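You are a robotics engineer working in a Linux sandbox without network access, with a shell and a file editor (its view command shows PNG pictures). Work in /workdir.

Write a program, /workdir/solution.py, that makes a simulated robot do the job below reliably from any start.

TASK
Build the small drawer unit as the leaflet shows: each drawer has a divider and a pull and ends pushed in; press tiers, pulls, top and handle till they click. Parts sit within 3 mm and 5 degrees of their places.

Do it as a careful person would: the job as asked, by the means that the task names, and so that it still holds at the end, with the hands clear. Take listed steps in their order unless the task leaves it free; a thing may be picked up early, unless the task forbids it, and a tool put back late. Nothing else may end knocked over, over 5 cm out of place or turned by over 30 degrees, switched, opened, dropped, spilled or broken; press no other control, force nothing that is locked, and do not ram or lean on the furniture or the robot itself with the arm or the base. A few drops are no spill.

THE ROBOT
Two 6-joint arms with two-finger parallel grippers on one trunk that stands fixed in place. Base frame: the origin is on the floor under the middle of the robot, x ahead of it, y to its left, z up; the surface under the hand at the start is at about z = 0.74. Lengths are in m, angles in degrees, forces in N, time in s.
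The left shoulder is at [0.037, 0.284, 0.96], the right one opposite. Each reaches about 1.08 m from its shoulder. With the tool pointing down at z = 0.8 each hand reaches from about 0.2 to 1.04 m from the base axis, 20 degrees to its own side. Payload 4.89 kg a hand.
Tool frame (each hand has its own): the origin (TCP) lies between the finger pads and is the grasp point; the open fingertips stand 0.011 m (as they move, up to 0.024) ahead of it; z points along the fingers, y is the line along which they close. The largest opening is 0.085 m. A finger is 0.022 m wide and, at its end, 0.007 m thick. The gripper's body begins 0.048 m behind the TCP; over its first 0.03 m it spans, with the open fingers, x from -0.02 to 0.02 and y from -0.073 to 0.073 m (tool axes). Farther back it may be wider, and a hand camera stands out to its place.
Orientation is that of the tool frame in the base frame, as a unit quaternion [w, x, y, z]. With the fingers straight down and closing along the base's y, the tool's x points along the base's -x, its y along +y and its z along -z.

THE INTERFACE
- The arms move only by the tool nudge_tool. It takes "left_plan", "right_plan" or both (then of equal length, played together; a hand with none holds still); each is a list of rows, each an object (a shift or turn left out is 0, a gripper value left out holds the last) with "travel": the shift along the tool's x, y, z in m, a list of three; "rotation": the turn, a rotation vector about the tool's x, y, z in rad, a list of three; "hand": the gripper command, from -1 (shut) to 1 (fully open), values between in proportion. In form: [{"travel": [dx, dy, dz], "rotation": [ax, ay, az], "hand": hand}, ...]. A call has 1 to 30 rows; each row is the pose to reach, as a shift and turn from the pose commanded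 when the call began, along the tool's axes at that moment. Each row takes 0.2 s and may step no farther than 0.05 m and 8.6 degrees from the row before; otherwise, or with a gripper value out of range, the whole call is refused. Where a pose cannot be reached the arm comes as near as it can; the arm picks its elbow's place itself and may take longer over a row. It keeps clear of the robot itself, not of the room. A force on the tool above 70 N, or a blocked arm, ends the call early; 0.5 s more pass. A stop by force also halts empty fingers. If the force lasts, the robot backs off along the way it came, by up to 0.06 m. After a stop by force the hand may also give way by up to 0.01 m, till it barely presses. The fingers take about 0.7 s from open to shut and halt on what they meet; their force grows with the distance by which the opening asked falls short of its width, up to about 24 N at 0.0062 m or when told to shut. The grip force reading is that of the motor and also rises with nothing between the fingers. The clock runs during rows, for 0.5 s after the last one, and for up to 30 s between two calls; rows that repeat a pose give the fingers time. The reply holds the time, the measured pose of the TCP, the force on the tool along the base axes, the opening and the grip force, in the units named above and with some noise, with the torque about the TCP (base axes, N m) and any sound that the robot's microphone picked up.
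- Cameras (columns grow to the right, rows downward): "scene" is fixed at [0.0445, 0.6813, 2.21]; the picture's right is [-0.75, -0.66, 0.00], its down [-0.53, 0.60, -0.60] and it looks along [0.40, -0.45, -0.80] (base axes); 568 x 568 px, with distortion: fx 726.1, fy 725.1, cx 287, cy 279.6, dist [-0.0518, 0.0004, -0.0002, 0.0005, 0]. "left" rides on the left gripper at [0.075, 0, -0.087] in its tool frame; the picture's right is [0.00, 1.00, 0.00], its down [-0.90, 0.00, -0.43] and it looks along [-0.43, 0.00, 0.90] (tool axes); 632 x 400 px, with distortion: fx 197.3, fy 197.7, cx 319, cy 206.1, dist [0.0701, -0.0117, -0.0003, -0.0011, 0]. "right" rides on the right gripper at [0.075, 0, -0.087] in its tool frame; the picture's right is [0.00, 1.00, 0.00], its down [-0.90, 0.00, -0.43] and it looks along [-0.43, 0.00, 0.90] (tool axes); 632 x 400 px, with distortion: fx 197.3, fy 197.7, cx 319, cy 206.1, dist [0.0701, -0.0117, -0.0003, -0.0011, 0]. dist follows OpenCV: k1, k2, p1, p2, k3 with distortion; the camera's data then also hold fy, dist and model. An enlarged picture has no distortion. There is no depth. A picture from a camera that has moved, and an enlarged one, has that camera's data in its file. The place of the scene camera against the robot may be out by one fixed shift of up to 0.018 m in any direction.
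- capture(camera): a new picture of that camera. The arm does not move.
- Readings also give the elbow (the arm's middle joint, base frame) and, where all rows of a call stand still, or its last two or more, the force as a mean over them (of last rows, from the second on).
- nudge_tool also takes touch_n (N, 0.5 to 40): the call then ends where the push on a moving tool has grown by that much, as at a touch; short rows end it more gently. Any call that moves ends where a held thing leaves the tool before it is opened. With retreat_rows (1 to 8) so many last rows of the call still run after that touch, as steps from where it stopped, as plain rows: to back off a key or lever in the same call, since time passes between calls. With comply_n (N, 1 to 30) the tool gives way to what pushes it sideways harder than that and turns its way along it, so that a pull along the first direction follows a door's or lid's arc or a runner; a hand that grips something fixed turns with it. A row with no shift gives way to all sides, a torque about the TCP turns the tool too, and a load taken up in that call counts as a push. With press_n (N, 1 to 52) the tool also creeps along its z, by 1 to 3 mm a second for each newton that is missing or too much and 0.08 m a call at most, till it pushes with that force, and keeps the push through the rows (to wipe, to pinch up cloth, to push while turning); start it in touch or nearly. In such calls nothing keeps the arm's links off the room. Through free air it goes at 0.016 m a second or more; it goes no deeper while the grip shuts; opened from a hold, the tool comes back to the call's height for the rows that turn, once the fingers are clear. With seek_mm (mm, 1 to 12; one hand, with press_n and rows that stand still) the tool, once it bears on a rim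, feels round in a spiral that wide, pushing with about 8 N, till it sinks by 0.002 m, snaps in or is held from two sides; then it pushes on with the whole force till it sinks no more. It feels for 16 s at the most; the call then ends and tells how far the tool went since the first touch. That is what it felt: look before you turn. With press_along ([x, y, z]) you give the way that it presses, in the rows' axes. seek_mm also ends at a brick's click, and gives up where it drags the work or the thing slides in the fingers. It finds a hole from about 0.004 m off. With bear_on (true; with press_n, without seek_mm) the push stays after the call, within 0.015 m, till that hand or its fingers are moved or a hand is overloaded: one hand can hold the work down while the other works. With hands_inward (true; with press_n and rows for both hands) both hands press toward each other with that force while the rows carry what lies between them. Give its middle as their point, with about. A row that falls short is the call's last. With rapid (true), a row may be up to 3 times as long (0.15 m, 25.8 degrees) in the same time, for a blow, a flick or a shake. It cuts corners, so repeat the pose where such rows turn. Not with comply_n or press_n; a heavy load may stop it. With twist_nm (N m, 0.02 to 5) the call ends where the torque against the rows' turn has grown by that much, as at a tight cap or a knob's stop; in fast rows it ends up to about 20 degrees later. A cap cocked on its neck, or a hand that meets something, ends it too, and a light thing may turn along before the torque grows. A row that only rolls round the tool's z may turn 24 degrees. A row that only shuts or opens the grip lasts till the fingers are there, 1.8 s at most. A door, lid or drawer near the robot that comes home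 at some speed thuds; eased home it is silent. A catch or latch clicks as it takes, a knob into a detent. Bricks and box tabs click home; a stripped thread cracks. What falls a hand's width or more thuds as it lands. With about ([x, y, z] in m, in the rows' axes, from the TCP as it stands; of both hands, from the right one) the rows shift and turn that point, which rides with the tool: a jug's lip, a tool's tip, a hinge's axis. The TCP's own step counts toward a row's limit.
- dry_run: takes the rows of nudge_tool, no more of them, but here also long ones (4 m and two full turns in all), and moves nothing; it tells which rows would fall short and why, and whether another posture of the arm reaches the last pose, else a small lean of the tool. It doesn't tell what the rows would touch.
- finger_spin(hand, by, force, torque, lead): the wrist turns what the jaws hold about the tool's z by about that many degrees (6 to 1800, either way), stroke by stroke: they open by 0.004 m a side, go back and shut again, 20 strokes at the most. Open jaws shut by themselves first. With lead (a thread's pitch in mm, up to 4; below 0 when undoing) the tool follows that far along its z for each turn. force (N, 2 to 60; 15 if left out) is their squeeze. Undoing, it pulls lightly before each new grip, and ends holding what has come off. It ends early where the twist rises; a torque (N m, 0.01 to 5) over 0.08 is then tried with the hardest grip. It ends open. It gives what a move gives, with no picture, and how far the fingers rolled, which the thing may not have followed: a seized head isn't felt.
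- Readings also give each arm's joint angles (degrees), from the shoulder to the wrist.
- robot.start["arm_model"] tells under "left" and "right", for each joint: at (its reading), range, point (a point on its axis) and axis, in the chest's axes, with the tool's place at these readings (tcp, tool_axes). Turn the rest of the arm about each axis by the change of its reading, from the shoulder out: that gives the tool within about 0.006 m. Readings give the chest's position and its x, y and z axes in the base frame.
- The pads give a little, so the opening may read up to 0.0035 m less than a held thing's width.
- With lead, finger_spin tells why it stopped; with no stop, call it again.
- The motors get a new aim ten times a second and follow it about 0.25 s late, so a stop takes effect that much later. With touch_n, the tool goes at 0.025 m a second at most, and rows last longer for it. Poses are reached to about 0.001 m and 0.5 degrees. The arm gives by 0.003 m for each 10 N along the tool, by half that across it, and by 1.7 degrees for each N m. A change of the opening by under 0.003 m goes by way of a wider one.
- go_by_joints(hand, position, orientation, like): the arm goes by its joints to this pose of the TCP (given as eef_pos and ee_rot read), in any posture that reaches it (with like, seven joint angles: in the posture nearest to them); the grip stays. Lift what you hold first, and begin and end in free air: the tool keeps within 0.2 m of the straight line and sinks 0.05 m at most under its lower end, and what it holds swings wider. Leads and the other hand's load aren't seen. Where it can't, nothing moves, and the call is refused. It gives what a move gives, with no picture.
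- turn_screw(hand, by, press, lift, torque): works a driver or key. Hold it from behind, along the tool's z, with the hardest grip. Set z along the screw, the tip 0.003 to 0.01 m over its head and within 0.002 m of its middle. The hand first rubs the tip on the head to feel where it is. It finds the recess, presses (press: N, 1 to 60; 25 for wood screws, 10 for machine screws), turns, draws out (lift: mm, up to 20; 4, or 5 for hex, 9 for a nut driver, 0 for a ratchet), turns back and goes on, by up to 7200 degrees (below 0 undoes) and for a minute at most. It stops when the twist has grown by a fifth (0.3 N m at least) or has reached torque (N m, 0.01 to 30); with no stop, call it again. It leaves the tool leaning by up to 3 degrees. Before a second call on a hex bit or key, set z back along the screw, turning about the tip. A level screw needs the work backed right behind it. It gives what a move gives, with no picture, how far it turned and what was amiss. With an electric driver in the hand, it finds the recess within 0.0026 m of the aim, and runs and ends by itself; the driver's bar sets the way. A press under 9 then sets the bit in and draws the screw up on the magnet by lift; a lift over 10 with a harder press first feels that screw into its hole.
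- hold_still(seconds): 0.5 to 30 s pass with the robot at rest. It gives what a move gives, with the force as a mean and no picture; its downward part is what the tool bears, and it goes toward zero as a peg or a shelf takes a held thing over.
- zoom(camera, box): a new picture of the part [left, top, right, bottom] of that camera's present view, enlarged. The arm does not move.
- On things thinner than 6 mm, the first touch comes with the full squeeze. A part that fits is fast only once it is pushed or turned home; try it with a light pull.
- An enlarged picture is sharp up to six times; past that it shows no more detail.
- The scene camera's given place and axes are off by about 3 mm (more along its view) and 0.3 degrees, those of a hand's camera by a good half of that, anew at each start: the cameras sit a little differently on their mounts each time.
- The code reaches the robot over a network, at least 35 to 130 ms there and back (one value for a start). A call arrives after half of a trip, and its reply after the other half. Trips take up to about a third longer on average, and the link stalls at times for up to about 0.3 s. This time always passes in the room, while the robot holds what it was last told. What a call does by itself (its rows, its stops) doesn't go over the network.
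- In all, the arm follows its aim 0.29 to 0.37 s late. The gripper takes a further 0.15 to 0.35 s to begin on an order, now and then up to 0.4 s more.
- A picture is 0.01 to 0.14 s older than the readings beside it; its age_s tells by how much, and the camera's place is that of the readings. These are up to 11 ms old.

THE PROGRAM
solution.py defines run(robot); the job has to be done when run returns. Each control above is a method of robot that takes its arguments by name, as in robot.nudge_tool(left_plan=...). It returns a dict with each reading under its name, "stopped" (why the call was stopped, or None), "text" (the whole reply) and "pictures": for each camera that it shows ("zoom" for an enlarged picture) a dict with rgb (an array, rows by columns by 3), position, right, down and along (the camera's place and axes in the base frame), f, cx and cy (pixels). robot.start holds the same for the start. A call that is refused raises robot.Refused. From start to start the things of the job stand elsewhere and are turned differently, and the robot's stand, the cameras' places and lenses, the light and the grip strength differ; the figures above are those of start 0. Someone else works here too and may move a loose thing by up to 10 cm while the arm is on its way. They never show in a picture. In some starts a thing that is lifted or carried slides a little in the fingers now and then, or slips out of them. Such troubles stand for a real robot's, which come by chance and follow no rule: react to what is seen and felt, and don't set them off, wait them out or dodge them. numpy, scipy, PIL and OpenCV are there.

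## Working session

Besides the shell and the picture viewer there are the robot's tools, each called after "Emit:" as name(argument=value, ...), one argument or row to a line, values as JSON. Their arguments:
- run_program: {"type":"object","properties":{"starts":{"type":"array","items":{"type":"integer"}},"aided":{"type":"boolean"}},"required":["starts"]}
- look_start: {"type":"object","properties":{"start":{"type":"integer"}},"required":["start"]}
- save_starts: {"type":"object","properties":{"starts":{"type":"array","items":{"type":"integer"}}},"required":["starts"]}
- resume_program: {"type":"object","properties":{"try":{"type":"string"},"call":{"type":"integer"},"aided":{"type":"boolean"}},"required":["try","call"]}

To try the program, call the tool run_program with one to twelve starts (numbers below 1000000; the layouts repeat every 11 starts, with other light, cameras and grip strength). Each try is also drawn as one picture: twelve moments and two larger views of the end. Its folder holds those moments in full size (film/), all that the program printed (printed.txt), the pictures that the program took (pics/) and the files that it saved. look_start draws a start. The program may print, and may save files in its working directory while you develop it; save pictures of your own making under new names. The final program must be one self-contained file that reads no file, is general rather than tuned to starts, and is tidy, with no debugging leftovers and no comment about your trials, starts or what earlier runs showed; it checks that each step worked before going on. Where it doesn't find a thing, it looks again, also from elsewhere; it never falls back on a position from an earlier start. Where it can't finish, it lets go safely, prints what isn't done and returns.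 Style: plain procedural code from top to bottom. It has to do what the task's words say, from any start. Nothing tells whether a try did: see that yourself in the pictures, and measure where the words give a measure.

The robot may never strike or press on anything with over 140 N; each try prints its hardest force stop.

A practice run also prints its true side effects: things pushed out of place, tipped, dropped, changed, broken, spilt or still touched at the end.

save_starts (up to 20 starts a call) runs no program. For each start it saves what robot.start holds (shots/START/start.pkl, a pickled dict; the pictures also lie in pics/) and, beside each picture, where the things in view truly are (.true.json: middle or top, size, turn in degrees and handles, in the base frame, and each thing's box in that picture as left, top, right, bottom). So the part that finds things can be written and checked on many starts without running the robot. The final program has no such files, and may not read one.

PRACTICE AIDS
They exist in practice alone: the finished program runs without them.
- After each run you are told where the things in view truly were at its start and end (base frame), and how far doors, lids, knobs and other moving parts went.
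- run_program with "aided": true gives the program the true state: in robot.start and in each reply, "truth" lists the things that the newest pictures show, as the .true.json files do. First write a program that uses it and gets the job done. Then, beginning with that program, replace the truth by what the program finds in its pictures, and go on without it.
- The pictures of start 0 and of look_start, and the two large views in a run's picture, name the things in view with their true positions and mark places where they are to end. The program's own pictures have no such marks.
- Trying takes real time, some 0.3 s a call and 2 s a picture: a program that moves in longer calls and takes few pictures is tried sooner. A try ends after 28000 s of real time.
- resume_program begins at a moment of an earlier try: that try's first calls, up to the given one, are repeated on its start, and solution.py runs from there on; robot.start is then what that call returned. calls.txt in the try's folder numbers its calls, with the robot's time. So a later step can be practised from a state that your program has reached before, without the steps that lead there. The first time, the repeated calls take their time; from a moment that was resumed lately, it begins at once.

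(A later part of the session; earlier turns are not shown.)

```bash
cd /workdir && cat dev/p6_build.py
```

```text
# ------------------------------------------------------------------ joining

# Where each kind of part sits on its base, and how far above that it first meets the base.
SEATS = {"drawer": (0, -0.001, 0.003), "pull": (0, -0.06957, 0.018), "divider": (0, 0.0121, 0.0024),
         "tier": (0, 0, 0.044), "tray": (0, 0, 0.044), "handle": (0, 0, 0.0043)}
RIMS = {"drawer": 0.047, "pull": 0.018, "divider": 0.034, "tier": 0.006, "tray": 0.006, "handle": 0.009}
# A part that is stopped between these heights over its seat may slide in along a chamfer, if pushed on with this force.
CHAMFERS = {"drawer": (0.006, 0.02, 4), "pull": (0.0035, 0.01, 5), "divider": (0.006, 0.02, 4),
            "tier": (0.0035, 0.008, 8), "tray": (0.0035, 0.008, 8), "handle": (0.0035, 0.012, 9)}
PRESS_SPOTS = {"pull": (0, 0.006, 0.018), "tier": (0, 0, 0.003), "tray": (0, 0, 0.003), "handle": (0, 0, 0.0407)}

# Drawers and dividers go in leaning, so that one lower edge finds its wall first: that edge's x, z and the lean.
LEANING = {"drawer": [(42.5, 50, 6), (42.5, 36, 6), (46, 36, 6), (46, 36, 0), (45, 30, 0), (45, -4, 0)],
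           "divider": [(40, 39, 6), (40, 28, 6), (43.2, 28, 6), (43.2, 28, 0), (42.4, 22, 0), (42.4, -4, 0)]}

# Offsets in mm at which a part is tried in turn; those that lean find their x by themselves.
SEARCH = [(0, 0), (0, 0), (0, 1), (0, -1), (1, 0), (-1, 0), (0, 1.9), (0, -1.9),
          (1, 1), (-1, -1), (1, -1), (-1, 1), (1.9, 0), (-1.9, 0)]
LEANING_SEARCH = [(0, 0), (0, -0.9), (0, 0.9), (-1.2, 0), (0, -1.8), (0, 1.8), (1.2, 0), (0, 0),
                  (-1.2, 0.9), (1.2, -0.9), (0, -2.7), (0, 2.7), (-2.2, -0.5), (2.2, 0.5)]


def way_in(kind):
    """Where a part is lowered, from its seat: a drawer comes down further forward, and then slides in."""
    return pose((0, -0.02 * (kind == "drawer"), 0))


def descent(kind):
    """The poses, from its seat, through which a part is lowered."""
    if kind not in LEANING:
        return [pose(-0.002 * UP)]
    edge = pose((-SHAPES[kind]["high"][0], 0, 0))
    return [pose((x * MM, 0, z * MM), turn((0, 1, 0), lean)) @ edge for x, z, lean in LEANING[kind]]


def plan_joining(part, base):
    place = base["pose"] @ pose(SEATS[part["kind"]])
    places = [place, place @ pose(axes=turn(UP, 180))] if part["kind"] in SYMMETRIC else [place]
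    return plan_move(part, places, 36, way_in(part["kind"]))


def insert(part, base, seat):
    """Lowers the held part onto its seat; where it lands on a rim it is lifted and tried again."""
    hand, kind = holder_of(part), part["kind"]
    entry, gate = seat @ way_in(kind), pose((RIMS[kind] + 0.005) * UP)
    travel(hand, shifted(base["pose"] @ entry @ gate, 0.022 * UP) @ inverse(part["grip"]))
    watch(OTHER[hand], [part, base])
    for attempt, (x, y) in enumerate(LEANING_SEARCH if kind in LEANING else SEARCH):
        if attempt % 2 == 0:
            pictures = [look(hand, [part], 0.03 if kind == "pull" else 0.015), look(OTHER[hand], [part, base])]
            refit_in_hand(hand, pictures)
            if kind in TWO_FACED and attempt == 0:
                check_front(hand, pictures)
            if not follow(base, pictures):
                raise RuntimeError("the %s is not where it was" % base["name"])
            if plan_joining(part, base) is None:
                raise RuntimeError("the %s sits badly in the fingers" % part["name"])
        aim = base["pose"] @ entry @ pose((x * MM, y * MM, 0))
        clicks = world["clicks"]
        if guide(hand, [shifted(aim @ gate, 0.022 * UP * (attempt == 0)), aim @ gate], 0.004, touch_n=6):
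            raise RuntimeError("the %s was stopped above its seat" % part["name"])
        steps = [aim @ step for step in descent(kind)]
        guide(hand, steps, 0.0025, touch_n=3)
        low, high, force = CHAMFERS[kind]
        if low < part["pose"][2, 3] - aim[2, 3] < high and world["clicks"] <= clicks:
            guide(hand, steps[-1:], 0.0015, touch_n=force)
        if opening_of(hand) < 0.0007:
            raise RuntimeError("the %s has left the fingers" % part["name"])
        height = part["pose"][2, 3] - aim[2, 3]
        if height < (0.01 if kind in LEANING else 0.0035) or world["clicks"] > clicks:
            break
        guide(hand, [shifted(part["pose"], (gate[2, 3] - height + 0.002) * UP)], 0.004)
    else:
        raise RuntimeError("the %s does not go onto its seat" % part["name"])
    if kind == "drawer":
        guide(hand, [base["pose"] @ place @ pose((0, MM, height + MM)) for place in (entry, seat)], touch_n=4)
    let_go(hand)


def fingertip_plan(spots, ways, fits=lambda tool: True):
    """The best hand and pose, if any, for the shut fingertips to touch one of the spots, pointing one of the ways."""
    for spot in spots:
        options = []
        for hand, axes in itertools.product(HANDS, ways):
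            tool = pose(spot - axes[:, 2] * tip_ahead(0), axes)
            near = tool @ pose(-0.012 * UP)
            cost = max(strain(hand, tool), strain(hand, shifted(near, 0.06 * UP)))
            if np.isfinite(cost) and clearance(near, 0, others_than()) > 0.003 and fits(tool):
                distance, angle = apart(world["aim"][hand], near)
                options.append((cost + 5 * distance + angle / 200 + lean_of(tool) / 30, hand, tool))
        if options:
            return min(options, key=lambda option: option[0])[1:]
    return None, None


def ways_out(part):
    """Level shifts of a part, first those that run into nothing, keep it supported, and leave most room around it."""
    others, centre = others_than(part), centre_of(part)
    skin = carry(part["pose"], part["shape"]["skin"]) + 0.002 * UP
    foot = np.r_[centre[:2], skin[:, 2].min()]
    walls = np.vstack([carry(other["pose"], other["shape"]["skin"]) for other in others])
    options = []
    for length, yaw in itertools.product((0.008, 0.016, 0.028, 0.045), range(0, 360, 30)):
        shift = length * turn(UP, yaw)[:, 0]
        spot, distances = (foot + shift)[None], np.linalg.norm((walls - foot - shift)[:, :2], axis=1)
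        room = sum(distances[walls[:, 2] > foot[2] + height].min(initial=enough)
                   for height, enough in ((0.002, 0.045), (0.05, 0.08)))
        room += min(0.05, gap_to_room(spot)[0]) + 2 * min(0.06, table_margin(spot)[0])
        reach = min(np.linalg.norm(spot[0, :2] - world["arms"][hand]["base"][:2]) for hand in HANDS)
        depth = max(-gap_to_parts(skin + share * shift, others, 0.0).min() for share in np.linspace(0.2, 1, 9))
        cost = 20 * depth + 3 * gap_to_all(spot, part)[0] + max(0, reach - 0.8) - room
        options.append((cost + 0.012 * world["rng"].random(), shift))
    return [shift for _, shift in sorted(options, key=lambda option: option[0])]


def drag(part, shift):
    """Slides a part along with the shut fingertips on its top. Returns whether they get at it."""
    skin, centre = carry(part["pose"], box_skin(part["shape"]["boxes"], 0.003)), centre_of(part)
    spots = [centre + distance * shift / np.linalg.norm(shift) for distance in (0, 0.004, 0.008, 0.012)]
    for spot in spots:
        spot[2] = skin[np.argsort(np.linalg.norm((skin - spot)[:, :2], axis=1))[:60], 2].max()
    hand, tool = fingertip_plan(
        spots, [tool_axes(yaw, tilt) for yaw in range(0, 360, 15) for tilt in (0, -15, 15, 30, 45)],
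        lambda each: all(clearance(shifted(each, 0.003 * UP + step), 0, others_than(part)) > 0.002
                         for step in (0, shift, 0.03 * UP)))
    if hand is None:
        return False
    travel(hand, shifted(tool, 0.07 * UP), 0)
    go(hand, shifted(tool, 0.008 * UP), 0.008, touch_n=4)
    if go(hand, shifted(tool, -0.008 * UP), 0.001, touch_n=3):
        go(hand, shifted(world["aim"][hand], shift - 0.7 * MM * UP), 0.003, touch_n=10)
    go(hand, within_reach(hand, shifted(world["aim"][hand], 0.07 * UP)), 0.008)
    return True


def tug(part, shift):
    """Shifts a part in a loose grasp. Returns whether there is one."""
    for hand, grasp in itertools.islice(picks_of(part, [] if lies_flat(part) else loose_grasps_on(part)), 20):
        tool = part["pose"] @ grasp["tool"]
        gaps = [clearance(shifted(tool, share * shift), grasp["opening"], others_than(part)) for share in (0.5, 1)]
        if min(gaps) > 0.0016:
            travel(hand, lifted(part, part["pose"], tool), grasp["opening"])
            go(hand, tool, 0.005, touch_n=4)
            set_fingers(hand, 0)
            go(hand, shifted(world["aim"][hand], shift + 2 * MM * UP), 0.004, touch_n=6)
            set_fingers(hand, grasp["opening"])
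            go(hand, within_reach(hand, lifted(part, part["pose"], world["aim"][hand])), 0.008, touch_n=10)
            return True
    return False


def dislodge(part):
    """Shifts a part that no proper grasp gets at, and looks how it lies then."""
    for shift in ways_out(part)[:10]:
        if tug(part, shift) or drag(part, shift):
            break
    else:
        raise RuntimeError("the fingers don't get at the %s" % part["name"])
    spot, base = centre_of(part) + shift, part["base"]
    lose(part)
    pictures = look_around(part, spot)
    if base is None or follow(base, pictures):
        recognise(part, spot, pictures, [])
    if part["pose"] is None:
        raise RuntimeError("the %s is not seen after shifting it" % part["name"])


def press(part):
    """Presses a part down with the shut fingertips, ever harder, till it clicks."""
    hand, tool = fingertip_plan(carry(part["pose"], [PRESS_SPOTS[part["kind"]]]),
                                [tool_axes(yaw_of(part["pose"]) + yaw) for yaw in (0, 90, 180, 270)])
    if hand is None:
        raise RuntimeError("the fingertips don't get at the %s" % part["name"])
    above, clicks = shifted(tool, 0.06 * UP), world["clicks"]
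    travel(hand, above, 0)
    go(hand, shifted(tool, 0.008 * UP), 0.012, touch_n=5)
    for depth in (3, 6, 10, 15):
        if go(hand, shifted(tool, -depth * MM * UP), 0.002) or world["clicks"] > clicks:
            break
    play({hand: straight(world["aim"][hand], shifted(tool, 0.004 * UP), 0.003) + straight(tool, above, 0.015)})
    return hand


def inspect(part, base, seat, hand):
    """Looks how a part lies on its base. Returns how far that is from its seat, in m and degrees, if it is seen."""
    pictures = [look(hand, [part], 0.03 if part["kind"] == "pull" else 0.015), look(OTHER[hand], [part, base])]
    follow(base, pictures)
    result, home = {"edges": -1.0}, base["pose"] @ seat
    left_at = shifted(home, (part["pose"] - home)[:3, 3] * (1, 1, 0))
    for place in (home, left_at, shifted(home, RIMS[part["kind"]] * UP)):
        if result["edges"] < 0.62:
            other = fit_at(part, place, pictures, (1.2, 1.2, 1.5, 1.5, 1.5, 1))
            if other["edges"] > result["edges"] + 0.04:
                result = dict(other, place=other["move"] @ place)
    if not is_sound(result, 0.35):
        return np.inf, np.inf
    mount(part, base, inverse(base["pose"]) @ result["place"])
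    return apart(seat, part["seat"])


def join(part, base, plan):
    """Sets a part onto its base, presses it if it has to click, and checks how it sits."""
    hand, seat = plan["hand"], inverse(base["pose"]) @ plan["place"]
    if not holder_of(part):
        pick_up(part, plan)
    clicking, clicks = part["kind"] in PRESS_SPOTS, world["clicks"]
    insert(part, base, seat)
    distance, angle = inspect(part, base, seat, hand)
    if clicking and world["clicks"] <= clicks and distance < 0.004:
        distance, angle = inspect(part, base, seat, press(part))
    if world["clicks"] <= clicks and (distance > (0.0015 if clicking else 0.004) or angle > 4):
        part["astray"] = True
        raise RuntimeError("the %s does not sit right" % part["name"])
    part.update(placed=True, fast=clicking, astray=False)
    if part["kind"] == "drawer":
        seat = upright(*part["seat"][:2, 3], seat[2, 3], yaw_of(part["seat"]))
    mount(part, base, seat)


def push_in(drawer):
    """Pushes a drawer home by its pull."""
    front = drawer["base"]["pose"]
    inward = front[:3, 1]
    knob = carry(drawer["pose"] @ pose(SEATS["pull"]), (0, -0.012, 0.009))
    hand, tool = fingertip_plan([knob - 0.006 * inward - 0.006 * UP],
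                                [tool_axes(yaw_of(front) + 90, tilt) for tilt in (45, 55)])
    if hand is None:
        raise RuntimeError("the fingertips don't get at the %s" % drawer["name"])
    back = shifted(tool, -0.02 * inward)
    travel(hand, shifted(back, -0.02 * inward), 0)
    go(hand, back, 0.005)
    go(hand, shifted(tool, (standing_out(drawer) + 0.002) * inward), 0.002, touch_n=6)
    mount(drawer, drawer["base"], pose(SEATS["drawer"]))
    go(hand, shifted(back, -0.02 * inward), 0.005)


def drawers_out(limit):
    """Looks at the front of the unit. Returns the drawers that stand out by more than the limit, top one first."""
    drawers = [part for part in world["parts"] if part["kind"] == "drawer" and part["placed"]]
    pulls = [part for part in world["parts"] if part["kind"] == "pull" and part["placed"]]
    rest_hands()
    for hand in HANDS:
        watch(hand, pulls)
    pictures = [look(hand, drawers + pulls, 0.02) for hand in HANDS]
    seen = [drawer for drawer in sorted(drawers, key=lambda each: -each["pose"][2, 3]) if follow(drawer, pictures)]
    out = [drawer for drawer in seen if standing_out(drawer) > limit]
    if not out and len(seen) < len(drawers):
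        raise RuntimeError("not every drawer is seen in the unit")
    return out


# ------------------------------------------------------------------ the job

def still_to_do():
    """The leaflet's steps that are left: the name or kind of each part, and the part that it goes onto."""
    def fitted(kind, base):
        return next((part for part in world["parts"] if part["kind"] == kind and part["placed"]
                     and base is not None and part["base"] is base), None)

    steps, base = [], None
    for name in ("grey tier", "purple tier", "yellow tier", "top tray", "handle"):
        part = named(name)
        steps += [] if part["placed"] else [(name, base)]
        if part["kind"] == "tier":
            drawer = fitted("drawer", part)
            steps += [(kind, onto) for kind, onto in (("drawer", part), ("pull", drawer), ("divider", drawer))
                      if fitted(kind, onto) is None]
        base = part
    return steps


def rearrange(part, then=lambda moved: True):
    """Makes one move toward having a part where then(part) holds.

    The part is stood on a free place, passed to the other hand, or laid where
    that is possible; failing these, room is made around it.
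    """
    plan = plan_parking(part, then)
    if plan:
        return set_down(part, plan)
    plan = plan_handover(part)
    if plan:
        return hand_over(part, plan)
    if holder_of(part):
        return lay_down(holder_of(part))
    part["astray"] = True
    plan = part["pose"][2, 2] < 0.9 and plan_parking(part, plan_handover, as_it_lies(part))
    if plan:
        return set_down(part, plan)
    skin = carry(part["pose"], part["shape"]["skin"])
    for other in sorted(others_than(part), key=lambda other: gap_to_parts(skin, [other], 0.2).min()):
        movable = not other["placed"] and not mounted_on(other)
        plan = movable and gap_to_parts(skin, [other], 0.05).min() < 0.04 and plan_parking(other)
        if plan:
            return set_down(other, plan)
    return dislodge(part)


def lay_foundation(grey):
    """Makes one move toward having the grey tier on a clear site."""
    if "site" not in world:
        world["site"] = choose_site()
    site = world["site"]
    if in_the_way(site):
        return rearrange(grey if holder_of(grey) else in_the_way(site)[0])
    plan = plan_move(grey, [site], rescue=grey["astray"])
    if plan is None:
        return rearrange(grey, lambda moved: plan_move(moved, [site]))
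    set_down(grey, plan)
    grey["placed"] = True


def is_entangled(part):
    """Whether a part lies in, on or against one that isn't kept in the rack."""
    others = [other for other in others_than(part) if other["kind"] in STEADY]
    return gap_to_parts(carry(part["pose"], part["shape"]["skin"]), others).min() < 0.005


def advance(wanted, base):
    """Makes one move toward the next step. What is in a hand comes first, then what has fallen."""
    parts = [part for part in others_than() if wanted in (part["name"], part["kind"]) and not part["placed"]]
    if not parts:
        raise RuntimeError("no %s is to be seen" % wanted)
    fallen = [part for part in others_than() if part["astray"]
              and (part["kind"] in STEADY or part["kind"] == wanted and is_entangled(part))]
    urgent = [part for part in others_than() if holder_of(part)] or fallen
    if urgent and all(urgent[0] is not part for part in parts):
        return rearrange(urgent[0])
    if base is None:
        return lay_foundation(parts[0])
    parts.sort(key=lambda part: not part["astray"])
    parts = urgent[:1] or [part for part in parts if part["base"] is base] or parts
    plans = [(plan_joining(part, base), part) for part in parts]
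    if any(plan for plan, _ in plans):
        plan, part = min((each for each in plans if each[0]), key=lambda each: each[0]["cost"])
        return join(part, base, plan)
    blockers = in_the_way(named("grey tier")["pose"])
    if blockers and not urgent:
        return rearrange(blockers[0])
    return rearrange(parts[0], lambda moved: plan_joining(moved, base))


def rest_hands():
    """Takes both hands up and out of the way."""
    for hand in sorted(HANDS, key=lambda each: -world["aim"][each][2, 3]):
        travel(hand, resting_tool(hand))


def back_off():
    """Notes what has slipped out of the fingers, and draws the hands away from whatever they are close to."""
    for hand, part in world["held"].items():
        if part is not None:
            set_fingers(hand, 0)
            if opening_of(hand) < 0.0007:
                lose(part)
                world["held"][hand], part["astray"] = None, True
    for hand in sorted(HANDS, key=lambda each: world["held"][each] is not None):
        tool, load = tool_at(hand), world["held"][hand]
        if gap_between_arms(hand, tool, tool_at(OTHER[hand])) < 0:
            go(hand, tool @ pose(-0.1 * UP), 0.01, touch_n=20)
        elif clearance(tool, opening_of(hand), others_than(load), load) < 0.015:
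            go(hand, within_reach(hand, shifted(tool, 0.06 * UP)), 0.006, touch_n=20)


def take_stock():
    """Finds out where everything is, at the start or after a step went wrong."""
    if world["calibrated"]:
        back_off()
        for hand, part in world["held"].items():
            if part is not None and (world["setbacks"] > 1 or not fingers_hold(hand, part["grasp"])):
                lay_down(hand)
        rest_hands()
        pictures = survey()
    else:
        pictures = survey() + overview(CLOSE_VIEWS)
        calibrate(pictures, 3.0)
        for part in mounted_on(None):
            if part["pose"] is not None:
                confirm(part, pictures)
        calibrate(pictures, 1.0)
        world["calibrated"] = True
        map_obstacles(pictures)
    for part in mounted_on(None):
        if part["pose"] is None and part["kind"] != "rack":
            hunt(part, pictures)
    if all(part["pose"] is not None for part in world["parts"]):
        map_obstacles(pictures)


def run(robot):
    begin(robot)
    list_parts()
    unsure, finished, moves = True, False, collections.Counter()
    while not finished and moves[len(still_to_do())] < 14 and world["setbacks"] < 6:
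        steps = still_to_do()
        moves[len(steps)] += 1
        try:
            if unsure:
                take_stock()
            if steps:
                advance(*steps[0])
            else:
                drawers = drawers_out(0.9 * MM if moves[0] < 2 else 1.7 * MM)
                for drawer in drawers:
                    push_in(drawer)
                finished = not drawers
            unsure, world["setbacks"] = False, 0
        except (RuntimeError, ValueError, robot.Refused) as trouble:
            print("Trouble:", trouble)
            unsure, world["setbacks"] = True, world["setbacks"] + 1
    for hand in HANDS:
        try:
            if world["held"][hand] is not None:
                lay_down(hand)
            travel(hand, resting_tool(hand))
        except (RuntimeError, ValueError, robot.Refused) as trouble:
            print("Trouble:", trouble)
    left = [name for name, _ in still_to_do()] + ["pushing the drawers in"]
    print("Done." if finished else "Not done: " + ", ".join(left))
```

```bash
cd /workdir && cat dev/p5_job.py; cat dev/dbg.py dev/edge.py dev/build.py dev/sub.py
```

```text
# ------------------------------------------------------- picking and putting

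def refit_in_hand(hand, pictures):
    """Finds how the held part really sits: it may slide and turn along the pads, but hardly across them."""
    part, tool, pads = world["held"][hand], tool_at(hand), pose(0.014 * UP)
    slide = unscrew(inverse(pads) @ part["grip"] @ part["grasp"]["tool"] @ pads) * (1, 0, 1, 0, 1, 0)
    part["pose"] = tool @ pads @ screw(slide) @ inverse(part["grasp"]["tool"] @ pads)
    sag = 0.25 if part["kind"] == "divider" else 1
    result = fit([part], pictures, tool @ pads, (1.2, 0.3 * sag, 1.2, sag, 2.5, 0.7 * sag))
    for shift, swing in ((5, 10), (10, 20)):
        if result["edges"] < 0.55:
            wider = fit([part], pictures, tool @ pads, (shift, 0.4 * sag, shift, 2 * sag, swing, 1.5 * sag))
            result = wider if wider["edges"] > result["edges"] + 0.02 else result
    if not is_sound(result):
        raise RuntimeError("the %s is not seen in the fingers" % part["name"])
    part["pose"] = result["move"] @ part["pose"]
    part["grip"] = inverse(tool) @ part["pose"]


def check_front(hand, pictures):
    """Makes sure, before it goes in, that the held part's front is where it was thought to be."""
    part = world["held"][hand]
    about = pose(axes=turn(UP, 180))
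    same, other = (fit([dict(part, pose=place)], pictures, place, (0.6, 0.6, 0.6, 0.3, 0.3, 0.3))["quality"]
                   for place in (part["pose"], part["pose"] @ about))
    if other > 1.04 * same:
        part.update(pose=part["pose"] @ about, grip=part["grip"] @ about,
                    grasp=dict(part["grasp"], tool=about @ part["grasp"]["tool"]))
        raise RuntimeError("the %s faces the other way" % part["name"])


def guide(hand, places, step=0.003, **options):
    """Takes the held part through the places."""
    path = [world["aim"][hand]]
    for place in places:
        path += straight(path[-1], place @ inverse(world["held"][hand]["grip"]), step, 700 * step)
    return play({hand: path[1:]}, **options)


def fingers_hold(hand, grasp):
    return max(0.0007, grasp["width"] - 0.0045) < opening_of(hand) < grasp["width"] + 0.003


def close_on(hand, part, grasp):
    set_fingers(hand, 0)
    if not fingers_hold(hand, grasp):
        set_fingers(hand, grasp["opening"])
        raise RuntimeError("the fingers did not close on the %s" % part["name"])
    part.update(base=None, astray=False, grip=inverse(grasp["tool"]), grasp=grasp, trail=[centre_of(part)], searched=[])
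    world["held"] = {each: part if each == hand else None for each in HANDS}


def pick_up(part, plan):
    """Takes a part and lifts it. For one that lies flat, the fingertips first feel for what it lies on."""
    hand, grasp, thought = plan["hand"], plan["grasp"], part["pose"]
    travel(hand, lifted(part, thought, thought @ grasp["tool"]), grasp["opening"])
    if not follow(part, [look(hand, [part], 0.02)]):
        raise RuntimeError("the %s is not where it was" % part["name"])
    distance, angle = apart(thought, part["pose"])
    if distance > 0.006 or angle > 5:
        raise RuntimeError("the %s has been moved" % part["name"])
    tool, heights = part["pose"] @ grasp["tool"], carry(part["pose"], part["shape"]["corners"])[:, 2]
    top, flat = lifted(part, part["pose"], tool), lies_flat(part)
    path = straight(world["aim"][hand], top) + straight(top, tool, 0.005)
    if flat:
        path += straight(tool, shifted(tool, -0.007 * UP), 0.001)
    if play({hand: path}, touch_n=3 if flat else 5):
        if not flat or apart(tool_at(hand), tool)[0] > 0.008:
            raise RuntimeError("the fingers met something on their way to the %s" % part["name"])
        go(hand, shifted(world["aim"][hand], 0.8 * MM * UP))
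    if flat:
        tool = world["aim"][hand]
        grasp = dict(grasp, tool=inverse(part["pose"]) @ tool)
    close_on(hand, part, grasp)
    clear = shifted(tool, UP * 0.016)
    above = within_reach(hand, shifted(tool, UP * max(0.045, world["table"] + 0.066 - heights.min())))
    if play({hand: straight(tool, clear, 0.004) + straight(clear, above, 0.02)}):
        raise RuntimeError("the %s could not be lifted" % part["name"])


def let_go(hand):
    part = world["held"][hand]
    if np.linalg.norm(force_on(hand)) > 2.5:
        go(hand, tool_at(hand), 0.004)
    world["held"][hand] = None
    set_fingers(hand, max(part["grasp"]["opening"], min(FULL_OPENING, opening_of(hand) + 0.008)))
    if go(hand, within_reach(hand, lifted(part, part["pose"], world["aim"][hand])), 0.01):
        raise RuntimeError("the hand could not draw back from the %s" % part["name"])


def hand_over(part, plan):
    """Passes a part from one hand to the other in the air."""
    giver, second = plan["hand"], plan["second"]
    taker = OTHER[giver]
    if not holder_of(part):
        pick_up(part, plan)
    first, offer = part["grasp"], plan["place"] @ inverse(part["grip"])
    travel(giver, offer)
    travel(taker, plan["place"] @ second["tool"] @ pose(-0.15 * UP), second["opening"])
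    if apart(world["aim"][giver], offer)[0] > 0.01 or go(taker, world["aim"][taker] @ pose(0.08 * UP), 0.02):
        raise RuntimeError("the hands could not meet")
    refit_in_hand(giver, [look(hand, [part]) for hand in HANDS])
    tool = part["pose"] @ second["tool"]
    near = tool @ pose(-0.05 * UP)
    if (not hands_fit(part, dict(first, tool=inverse(part["grip"])), second, 0.003)
            or play({taker: straight(world["aim"][taker], near, 0.01) + straight(near, tool, 0.004)}, touch_n=4)):
        go(taker, tool @ pose(-0.15 * UP), 0.02)
        raise RuntimeError("the other hand does not get at the %s" % part["name"])
    close_on(taker, part, second)
    set_fingers(giver, first["opening"])
    if any(go(hand, world["aim"][hand] @ pose(-0.1 * UP), 0.01) for hand in (giver, taker)):
        raise RuntimeError("the hands could not part")


def set_down(part, plan):
    """Takes a part to its place on the table."""
    hand, place = plan["hand"], plan["place"]
    if not holder_of(part):
        pick_up(part, plan)
    travel(hand, shifted(place, 0.066 * UP) @ inverse(part["grip"]))
    refit_in_hand(hand, [look(hand, [part])])
    guide(hand, [shifted(place, 0.062 * UP)], 0.01)
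    for step in (0.004, 0.002):
        if part["pose"][2, 3] > place[2, 3] + 0.004:
            guide(hand, [shifted(place, -0.004 * UP)], step, touch_n=3)
    if abs(part["pose"][2, 3] - place[2, 3]) > 0.006:
        raise RuntimeError("the %s met something above the table" % part["name"])
    let_go(hand)
    part.update(pose=place, astray=place[2, 2] < 0.99)
    if not follow(part, [look(hand, [part])]):
        raise RuntimeError("the %s does not stand where it was put" % part["name"])


# ------------------------------------------------------------ making room

def outline(shape, place, border=0.0):
    return cv2.convexHull(carry(place, widened(shape, border))[:, :2].astype(np.float32))


def overlap(first, second):
    return cv2.intersectConvexConvex(first, second)[0] > 1e-7


def site_outline(site):
    """The unit's ground, with the room in front that the first drawer needs."""
    corners = carry(site, [(x, y, 0) for x in (-0.07, 0.07) for y in (-0.125, 0.077)])
    return cv2.convexHull(corners[:, :2].astype(np.float32))


def free_places(part):
    """Places for the part on the table, off the building site and away from fallen parts, the best first."""
    site = named("grey tier")["pose"] if named("grey tier")["placed"] else world.get("site")
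    shape = part["shape"]
    taken = [outline(other["shape"], other["pose"], 0.04 * other["astray"]) for other in others_than(part)]
    taken += [] if site is None else [site_outline(site)]
    grid = table_grid(0.015, 0).reshape(-1, 3)
    reach = np.min([np.linalg.norm(grid[:, :2] - world["arms"][hand]["base"][:2], axis=1) for hand in HANDS], axis=0)
    half = (shape["high"] - shape["low"])[:2].min() / 2
    good = (table_margin(grid) > half + 0.025) & (gap_to_room(grid + 0.01 * UP) > half + 0.01) & (reach < 1.04)
    good &= gap_to_parts(grid + 0.002 * UP, others_than(part), 0.1) > half + 0.012
    costs = 25 * np.maximum(0, reach - 0.84) + 3 * np.linalg.norm(grid - part["pose"][:3, 3], axis=1)
    options, turns = [], [(yaw, turn(UP, yaw)) for yaw in range(0, 360, 30)]
    for index, (yaw, axes) in itertools.product(np.flatnonzero(good)[np.argsort(costs[good])], turns):
        place = pose(grid[index], axes)
        corners, rim = carry(place, shape["corners"]), outline(shape, place, 0.014)
        margin = table_margin(corners).min()
        if margin > 0.02 and gap_to_room(corners).min() > 0.012 and not any(overlap(rim, other) for other in taken):
            rims = [outline(shape, place, border) for border in (0.025, 0.04)]
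            options.append((costs[index] + 0.25 * sum(overlap(each, other) for each in rims for other in taken)
                            + 20 * max(0, 0.06 - margin) + abs(wrapped(yaw - yaw_of(part["pose"]))) / 300, place))
        if len(options) > 4800:
            break
    return sorted(options, key=lambda option: option[0])


def as_it_lies(part):
    """The part's pose, turned as it is now, on a level at zero."""
    place = pose(axes=part["pose"][:3, :3]) @ pose(-part["shape"]["middle"])
    return shifted(place, -carry(place, part["shape"]["skin"])[:, 2].min() * UP)


def plan_parking(part, then=lambda moved: True, lie=np.eye(4)):
    """A move that sets a part on a free place on the table, one at which then(part) holds, or None."""
    if part["kind"] not in STEADY and lie[2, 2] > 0.99:
        return None
    options = [(cost, place @ lie) for cost, place in free_places(part)]
    for _ in range(12):
        places, costs = [place for _, place in options[:400]], [2 * cost for cost, _ in options[:400]]
        plan = places and plan_move(part, places, extra=costs, rescue=part["astray"])
        if not plan:
            options = options[400:]
        elif then(dict(part, pose=plan["place"], astray=False)):
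            return plan
        else:
            options = [(cost, place) for cost, place in options
                       if apart(place, plan["place"])[0] > 0.04 or apart(place, plan["place"])[1] > 45]
    return None


def lay_down(hand):
    """Lowers what a hand holds, however it hangs, onto a free place if one is in reach, and lets go."""
    part, tool = world["held"][hand], world["aim"][hand]
    hanging = centre_of(part)[2] - carry(part["pose"], part["shape"]["corners"])[:, 2].min()
    for _, place in free_places(dict(part, shape=SHAPES["tray"])) + free_places(part):
        over = shifted(tool, place[:3, 3] + (hanging + 0.07) * UP - centre_of(part))
        if (np.isfinite(strain(hand, over) + strain(hand, shifted(over, -0.07 * UP)))
                and clearance(over, opening_of(hand), others_than(part), part) > 0.008):
            travel(hand, over)
            break
    go(hand, shifted(world["aim"][hand], (world["table"] + hanging - centre_of(part)[2] - 0.02) * UP), 0.005, touch_n=3)
    part["astray"] = True
    let_go(hand)
    lose(part)


def in_the_way(site):
    return [part for part in others_than(named("grey tier"), *world["held"].values())
            if not part["placed"] and part["kind"] in STEADY and part["base"] is None
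            and overlap(outline(part["shape"], part["pose"]), site_outline(site))]


def choose_site():
    """Where to build: near both arms, away from the table's edge, with few parts in the way."""
    rack, options = named("rack"), []
    for x in np.arange(0.66, 0.851, 0.01):
        for y in np.arange(-0.12, 0.121, 0.01):
            site = upright(x, y, world["table"], -90)
            corners = carry(site, SHAPES["tier"]["corners"])
            far = max(np.linalg.norm(site[:2, 3] - world["arms"][hand]["base"][:2]) for hand in HANDS)
            margin = table_margin(corners).min()
            at_rack = rack["pose"] is not None and overlap(
                outline(rack["shape"], rack["pose"], 0.02), site_outline(site))
            if margin > 0.03 and far < 0.89 and gap_to_room(corners).min() > 0.02 and not at_rack:
                options.append((len(in_the_way(site)) + 20 * max(0, far - 0.81) + 20 * max(0, 0.08 - margin), site))
    if not options:
        raise RuntimeError("there is no room to build")
    return min(options, key=lambda option: option[0])[1]
# ---- development harness
import pickle,time,traceback,re,base64,zlib
_log=open('log.txt','w'); _n=[RESUME_CALL]; _t0=time.time()
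def log(*a):
    _log.write(' '.join(str(x) for x in a)+'\n'); _log.flush()
def r1(v,k=1,n=1): return np.round(np.asarray(v,float)*k,n).tolist()
def show(T): return r1(T[:3,3],1000)+r1(np.degrees(unscrew(T)[3:]),1,2)
class Spy:
    def __init__(s,robot): s.r=robot; s.start=robot.start; s.Refused=robot.Refused
    def __getattr__(s,name):
        f=getattr(s.r,name)
        def call(**k):
            if time.time()-_t0>CAP[0]: raise TimeoutError('cap')
            rep=f(**k); _n[0]+=1
            if 'truth' in rep: _truth[:]=[rep['truth']]
            if name!='zoom':
                hands=[h for h in HANDS if h+'_plan' in k]; t=rep['text']
                snd=' '.join(l for l in t.split('\n') if 'sound' in l.lower() or 'heard' in l.lower())
                log('#%d t%.1f'%(_n[0],rep['clock']),*['%s[%d] %s F%s o%.1f'%(h[0],len(k[h+'_plan']),r1(rep[h+'_eef_pos'],1000),r1(rep.get(h+'_mean force',rep[h+'_force'])),1000*rep[h+'_opening']) for h in hands],
                    {a:b for a,b in k.items() if 'plan' not in a and a!='press_along'} or '',('STOP:'+rep['stopped'][:110]) if rep['stopped'] else '',snd)
            return rep
        return call
_truth=[]; CAP=[3300]
def save_state(tag):
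    w={k:v for k,v in world.items() if k not in('robot','reply')}
    w['last_reply']={k:v for k,v in world['reply'].items() if k not in('pictures','truth')}
    w['lens']={h:dict(v,rgb=np.zeros(v['rgb'].shape,np.uint8)) for h,v in w['lens'].items()}
    open('state_%03d.pkl'%_n[0],'wb').write(zlib.compress(pickle.dumps(w))); log('== state',_n[0],tag,'real %.0f'%(time.time()-_t0))
def load_state(robot):
    world.update(pickle.loads(zlib.decompress(base64.b64decode(RESUME_STATE)))); world.update(robot=robot,reply=robot.start)
    for p in world['parts']: p['shape']=SHAPES[p['kind']]
_fit=fit; _quiet=[0]; _k=[0]
def fit(parts,pictures,frame,spread,rough=False):
    r=_fit(parts,pictures,frame,spread,rough)
    if not _quiet[0]:
        _k[0]+=1; d=inverse(frame)@r['move']@frame
        log('  fit%d'%_k[0],'+'.join(p['name'] for p in parts),[p['hand'][0] for p in pictures],'e%.2f c%.2f'%(r['edges'],r['colour']),[len(p[1]) for p in r['pairs']],show(d))
        ims=[]
        for pic in pictures[:3]:
            im=(255*(pic['rgb']/255.)**.7).astype(np.uint8)[...,::-1].copy()
            P,uv,n=edge_samples(parts,r['move'],pic,2)
            if len(P)>1:
                st,pl=edge_peaks(pic,uv,n,3)
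                for p,o in zip(uv,(st*np.exp(-.5*(pl/.8)**2)).max(1)): cv2.circle(im,tuple(np.round(p*4).astype(int)),2,(0,255,0) if o>.35 else (0,0,255),-1,cv2.LINE_AA,2)
            ims.append(cv2.resize(im,(632,400)))
        cv2.imwrite('fit%03d.jpg'%_k[0],np.hstack(ims),[1,85])
    return r
def _hush(f):
    def g(*a,**k):
        _quiet[0]+=1
        try: return f(*a,**k)
        finally: _quiet[0]-=1
    return g
best_pose=_hush(best_pose); calibrate=_hush(calibrate)

_snap=snap; _meta=[]
def snap(hand,box):
    p=_snap(hand,box); _meta.append(dict({k:v for k,v in p.items() if k!='rgb'},call=_n[0],truth=_truth[0] if _truth else None,parts=[(q['name'],q['pose']) for q in world['parts']])); pickle.dump(_meta,open('meta.pkl','wb')); return p
_print=print
def print(*a):
    log('PRINT',*a)
    if a and a[0]=='Trouble:': log(''.join(traceback.format_exc().splitlines(True)[-9:-1:2]))
    _print(*[str(x)[:90] for x in a])
def _wrap(name,pre,post=None):
    f=globals()[name]
    def g(*a,**k):
        if pre: log('>>',name,pre(*a,**k))
        r=f(*a,**k)
        if post: log('<<',name,post(r,*a,**k))
        return r
    globals()[name]=g
def _adv(w,b):
    save_state(w); return w
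_wrap('advance',_adv)
_wrap('pick_up',lambda p,pl:(p['name'],pl['hand'],'tilt',round(float(lean_of(p['pose']@pl['grasp']['tool']))),'w',round(pl['grasp']['width']*1000,1),r1(pl['grasp']['tool'][:3,3],1000,0),round(float(pl.get('cost',0)),1)))
_wrap('set_down',lambda p,pl:(p['name'],show(pl['place'])))
_wrap('hand_over',lambda p,pl:(p['name'],pl['hand'],show(pl['place']),show(pl['grasp']['tool']),show(pl['second']['tool'])))
_wrap('lay_down',lambda h:h)
def _hunt0(p,pics):
    save_state('hunt '+p['name']); return p['name']
_wrap('hunt',_hunt0,lambda r,p,pics:None if p['pose'] is None else (r1(centre_of(p),1000),'up',r1(p['pose'][2,:3],1,2),'yaw',round(yaw_of(p['pose'])),'TRUE',true_near(p,centre_of(p),.08)))
def true_near(p,c,r):
    return [(r1(t['centre'],1000,0),t.get('yaw'),t.get('tilt')) for t in (_truth[0] if _truth else []) if 'centre' in t and p['kind'] in t['name'].split()[-1] and np.linalg.norm(np.array(t['centre'])-c)<r]
_wrap('recognise',lambda p,s,pics,f:(save_state('recognise '+p['name']),r1(s,1000,0),true_near(p,s,.1))[1:],lambda r,p,s,pics,f:None if p['pose'] is None else (r1(centre_of(p),1000),'up',r1(p['pose'][2,:3],1,2),p['base'] and p['base']['name']))
_wrap('drag',lambda p,s:(p['name'],r1(s,1000)),lambda r,p,s:r)
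_wrap('tug',lambda p,s:(p['name'],r1(s,1000)),lambda r,p,s:r)
_lk=likeness
def likeness(p,v,a,m):
    r=_lk(p,v,a,m)
    if len(a)==1: log('<< fit_freely  likeness %.2f'%r[0])
    return r
_wrap('likely_spots',None,lambda r,p,v,s=():r1(r,1000,0))
fit_freely=_hush(fit_freely)
_wrap('fit_freely',None,lambda r,p,pics,poses:([round(r[1][k],2) for k in('edges','colour','gain')],r1(carry(r[0],p['shape']['middle']),1000),r1(r[0][2,:3],1,2),'gap',r1(gap_to_all(carry(r[0],p['shape']['skin']),p).min(),1000),fit([dict(p,pose=r[0])],pics,r[0],[.1]*6)['edges']>0))
_wrap('press',lambda p:p['name'])
_wrap('push_in',lambda p:(p['name'],show(p['seat'])))
_wrap('inspect',None,lambda r,p,b,s,h:(p['name'],show(inverse(s)@p['seat']) if r[0]<9 else [99]*6))
_wrap('refit_in_hand',None,lambda r,h,pics:show(world['held'][h]['grip']@world['held'][h]['grasp']['tool']))
_wrap('drawers_out',None,lambda r,l:[show(p['seat']) for p in world['parts'] if p['kind']=='drawer'])
_wrap('survey',lambda:'',lambda r:[(p['name'],None if p['pose'] is None else r1(p['pose'][:3,3],1000,0)+[round(yaw_of(p['pose']))]) for p in mounted_on(None)])
_wrap('take_stock',lambda:save_state('recover'))
_wrap('guide',None,lambda r,h,places,*a,**k:show(inverse(places[-1])@world['held'][h]['pose']) if world['held'][h] else '')
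_best=best_pose
def best_pose(part,pictures,poses):
    r=_best(part,pictures,poses); log('  best',part['name'],len(poses),'q%.2f'%r[1]); return r
CAP[0]=4000; _cnt=collections.Counter(); _r=[None]; _ins=insert
def insert(part,base,seat):
    _cnt[part['name']]+=1
    if part['kind'] in('divider','handle') and _cnt[part['name']]<=(2 if part['kind']=='divider' else 1):
        rng=_r[0]; hand=holder_of(part); t0=part['trail'][0]; goal=carry(base['pose']@seat,(0,0,.09))
        want=t0+rng.uniform(.1,1)*(goal-t0)+rng.normal(0,.04,3)
        opts=sorted(free_places(dict(part,pose=pose(want*(1,1,0)+world['table']*UP))),key=lambda o:np.linalg.norm((o[1][:3,3]-want)[:2])+.03*rng.random())
        plan=None
        for k in range(0,200,4):
            plan=plan_move(part,[o[1] for o in opts[k:k+4]])
            if plan: break
        if plan and _cnt[part['name']]==1:
            place=plan['place']; log('PRINT DROP',part['name'],show(place))
            travel(hand,shifted(place,.066*UP)@inverse(part['grip']))
            guide(hand,[shifted(place,-.004*UP)],.004,touch_n=3); let_go(hand)
            world['held'][hand]=part; part['pose']=pose(goal); lose(part); world['held'][hand]=None; part['astray']=True
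        else:
            lay_down(hand); log('PRINT LAID',part['name'],show(part['last']))
        raise RuntimeError('drill')
    return _ins(part,base,seat)
_run=run
def run(robot):
    _r[0]=np.random.default_rng(int(robot.start['pictures']['left']['rgb'].sum())+1)
    robot=Spy(robot)
    try:
        _run(robot)
    except Exception: log(traceback.format_exc()); _print('CRASH')
    log('== end real %.0f'%(time.time()-_t0))
import sys,base64,glob
# usage: build.py tail [try call]
parts=['p1_base','p2_see','p3_move','p4_find','p5_job','p6_build']
import os
s='\n\n'.join(open(f'/workdir/dev/{p}.py').read() for p in parts if os.path.exists(f'/workdir/dev/{p}.py'))
if sys.argv[1]!='final':
    st='None'; call=0
    if len(sys.argv)>2:
        call=int(sys.argv[3]); st=repr(base64.b64encode(open(glob.glob(f'/workdir/runs/{sys.argv[2]}*/state_{call:03d}.pkl')[0],'rb').read()).decode())
    s+=f'\n\nRESUME_CALL={call}\nRESUME_STATE={st}\n'+open('/workdir/dev/dbg.py').read()+open(f'/workdir/dev/{sys.argv[1]}.py').read()
open('/workdir/solution.py','w').write(s); compile(s,'s','exec')
def sub(f,a,b):
    s=open('/workdir/dev/'+f).read(); assert a in s,(f,a); open('/workdir/dev/'+f,'w').write(s.replace(a,b))
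def cut(f,a,z,b):
    s=open('/workdir/dev/'+f).read(); i=s.index(a); j=s.index(z,i+1) if z else len(s); open('/workdir/dev/'+f,'w').write(s[:i]+b+s[j:])
```

```bash
cd /workdir && cat tmp/t14.py tmp/t18.py tmp/t17.py; cat tmp/o0.txt; cat tmp/o1.txt
```

```text
import sys; sys.path.insert(0,'tmp')
from rc import *
for a in sys.argv[1:]:
    d,c=a.split(':'); state(g,'runs/%s/state_%03d.pkl'%(d,int(c)))
    print(a); print(world['reply']['text'][:700] if 'text' in world['reply'] else '')
    for h in HANDS:
        T=world['aim'][h]; sp,roll,J=posture(h,T)
        print(h,np.round(T[:3,3],3),'z',np.round(T[:3,2],2),'spare %.3f roll %.0f'%(sp,roll),world['reply'][h+'_joint angles'],'gap',round(gap_between_arms(h,T,world['aim'][OTHER[h]]),3))
import os; os.environ['OMP_NUM_THREADS']=os.environ['OPENBLAS_NUM_THREADS']='1'
import sys; sys.path.insert(0,'tmp')
from hs import *
cv2.setNumThreads(1)
J=[]
for d in sorted(glob.glob('runs/%s*'%sys.argv[1])):
    seen=[]
    for c,name,spot,true,was in recs(d):
        state(g,d+'/state_%03d.pkl'%c); part=named(name)
        tr=[t for t in true if all(np.linalg.norm(np.array(t[0])/1000-centre_of(o))>.012 for o in others_than(part) if o['kind']==part['kind'])]
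        pos=any(np.linalg.norm(np.array(t[0])/1000-spot)<.05 for t in tr)
        if not pos and (any(np.linalg.norm(s-spot)<.03 for s in seen) or spot[0]>1.05): continue
        seen.append(spot); J.append((not pos,d,c,name,spot,tr,was))
J.sort(key=lambda j:j[0]); print(len(J),sum(not j[0] for j in J))
_ff=g['fit_freely']; _lk=g['likeness']; K={}
def ff(*a):
    r=_ff(*a); K['f']=r; return r
def lk(p,v,a,m):
    K['v']=v; return _lk(p,v,a,m)
g['fit_freely']=ff; g['likeness']=lk
for neg,d,c,name,spot,tr,was in J[int(sys.argv[2])::2]:
    part,far,close=setup(d,c,name); recognise(part,spot,close,[evidence(p,part) for p in far])
    T,r=K['f']; m=carry(T,part['shape']['middle']); e=min([np.linalg.norm(m*1000-t[0]) for t in tr]+[999])
    print('NEG' if neg else 'POS','%s:%d'%(d[5:],c),name,'acc' if part['pose'] is not None else 'rej','err %.0f'%e,'e%.2f c%.2f lk%.2f'%(r['edges'],r['colour'],_lk(part,K['v'],T[None,:3,:3],m[None])[0]),np.round(m*1000),np.round(T[2,:3],2),tr,flush=True)
import sys; sys.path.insert(0,'tmp')
from hs import *
R={}
for d,c,name in pickle.load(open('tmp/cases%s.pkl'%sys.argv[1],'rb')):
    part,far,tr=case(d,c,name)
    sp=likely_spots(part,[evidence(p,part) for p in far])
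    t=min(tr,key=lambda t:np.linalg.norm((np.array(part['trail'])-t[0])[:,:2],axis=1).min()) if part['trail'] else tr[0]
    rk=[next(((k,int(1000*np.linalg.norm(s-t[0]))) for k,s in enumerate(sp) if np.linalg.norm(s-t[0])<.05),(9,0)) for t in tr]
    k=int(np.argmin([r[0] for r in rk])); R.setdefault((part['kind'],tr[k][2]<10),[]).append(rk[k][0])
    if rk[k][0]>0: print('%s:%d'%(d[5:],c),name,[(np.round(t[0]*1000).astype(int).tolist(),t[1],t[2]) for t in tr],rk,np.round(np.array(sp)*1000).astype(int).tolist(),flush=True)
for k in R: print(k,collections.Counter(R[k]))
116 48
POS 031_start39:150 divider 1 acc err 0 e0.63 c0.87 lk0.93 [849. 130. 741.] [-0.    1.    0.07] [([797.0, 118.0, 744.0], -2.0, 95), ([849.0, 130.0, 741.0], -14.0, 90)]
POS 031_start39:225 divider 1 acc err 1 e0.73 c0.92 lk2.18 [ 871. -182.  742.] [-0.    1.   -0.03] [([870.0, -182.0, 741.0], 42.0, 90)]
POS 031_start39:382 yellow tier acc err 1 e0.73 c0.96 lk1.47 [ 719. -168.  764.] [ 0. -0.  1.] [([719.0, -167.0, 765.0], 78.0, 0)]
POS 031_start39:422 divider 2 acc err 1 e0.80 c0.85 lk1.98 [759. 156. 741.] [ 0.   -1.    0.01] [([759.0, 157.0, 741.0], 3.0, 90)]
POS 031_start39:479 divider 2 acc err 1 e0.78 c0.88 lk2.06 [726. 208. 741.] [-0.    1.    0.02] [([726.0, 208.0, 741.0], -69.0, 90)]
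POS 031_start40:148 divider 1 acc err 2 e0.73 c0.80 lk1.55 [840. 154. 754.] [0.   0.03 1.  ] [([840.0, 153.0, 755.0], -60.0, 0)]
POS 031_start41:123 divider 1 acc err 1 e0.85 c0.82 lk1.52 [811. -90. 754.] [-0.   -0.01 -1.  ] [([811.0, -90.0, 755.0], -180.0, 0)]
POS 031_start41:210 divider 1 acc err 1 e0.69 c0.77 lk1.88 [ 882. -181.  754.] [-0.01 -0.02 -1.  ] [([882.0, -181.0, 755.0], -180.0, 0)]
POS 031_start42:285 divider 1 acc err 1 e0.82 c0.73 lk1.25 [780. 180. 755.] [-0.   -0.01  1.  ] [([780.0, 180.0, 755.0], -60.0, 0)]
POS 031_start42:350 divider 1 rej err 46 e0.51 c0.84 lk0.51 [728. 199. 766.] [ 0.52 -0.05  0.86] [([749.0, 239.0, 755.0], -60.0, 0)]
POS 031_start42:683 divider 1 acc err 1 e0.72 c0.78 lk1.87 [708.  74. 754.] [-0.    0.03  1.  ] [([708.0, 74.0, 755.0], 0.0, 0)]
116 48
POS 031_start39:183 divider 2 acc err 1 e0.73 c0.85 lk1.31 [797. 119. 744.] [ 0.03  0.99 -0.11] [([797.0, 118.0, 744.0], -2.0, 95)]
POS 031_start39:256 divider 2 acc err 1 e0.78 c0.87 lk1.91 [796. 134. 742.] [ 0.  1. -0.] [([796.0, 134.0, 741.0], 2.0, 90)]
POS 031_start39:408 divider 2 acc err 1 e0.87 c0.89 lk1.41 [791. 136. 741.] [0.   1.   0.04] [([792.0, 136.0, 741.0], 2.0, 90)]
POS 031_start39:436 divider 2 acc err 1 e0.81 c0.82 lk1.86 [742. 189. 742.] [ 0.   -1.   -0.02] [([742.0, 189.0, 741.0], 3.0, 90)]
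POS 031_start40:117 divider 1 acc err 1 e0.66 c0.84 lk1.64 [841. 153. 754.] [-0.01  0.   -1.  ] [([840.0, 153.0, 755.0], -60.0, 0)]
POS 031_start40:212 divider 1 acc err 1 e0.69 c0.81 lk1.09 [809. 164. 754.] [-0.01 -0.01  1.  ] [([809.0, 165.0, 755.0], -60.0, 0)]
POS 031_start41:147 divider 1 acc err 1 e0.76 c0.91 lk1.60 [811. -90. 754.] [0.   0.02 1.  ] [([811.0, -90.0, 755.0], -180.0, 0)]
POS 031_start42:176 divider 2 acc err 1 e0.78 c0.88 lk1.68 [902. 166. 755.] [-0.   -0.01 -1.  ] [([901.0, 165.0, 755.0], -150.0, 0)]
POS 031_start42:318 divider 3 acc err 1 e0.82 c0.73 lk1.28 [780. 180. 755.] [-0.   -0.01  1.  ] [([780.0, 180.0, 755.0], -60.0, 0)]
POS 031_start42:384 divider 3 acc err 1 e0.88 c0.67 lk1.62 [749. 239. 754.] [-0.   -0.02  1.  ] [([749.0, 239.0, 755.0], -60.0, 0)]
POS 031_start42:781 divider 2 acc err 1 e0.81 c0.79 lk1.98 [704. 192. 754.] [-0.   -0.01 -1.  ] [([704.0, 192.0, 755.0], -150.0, 0)]
```

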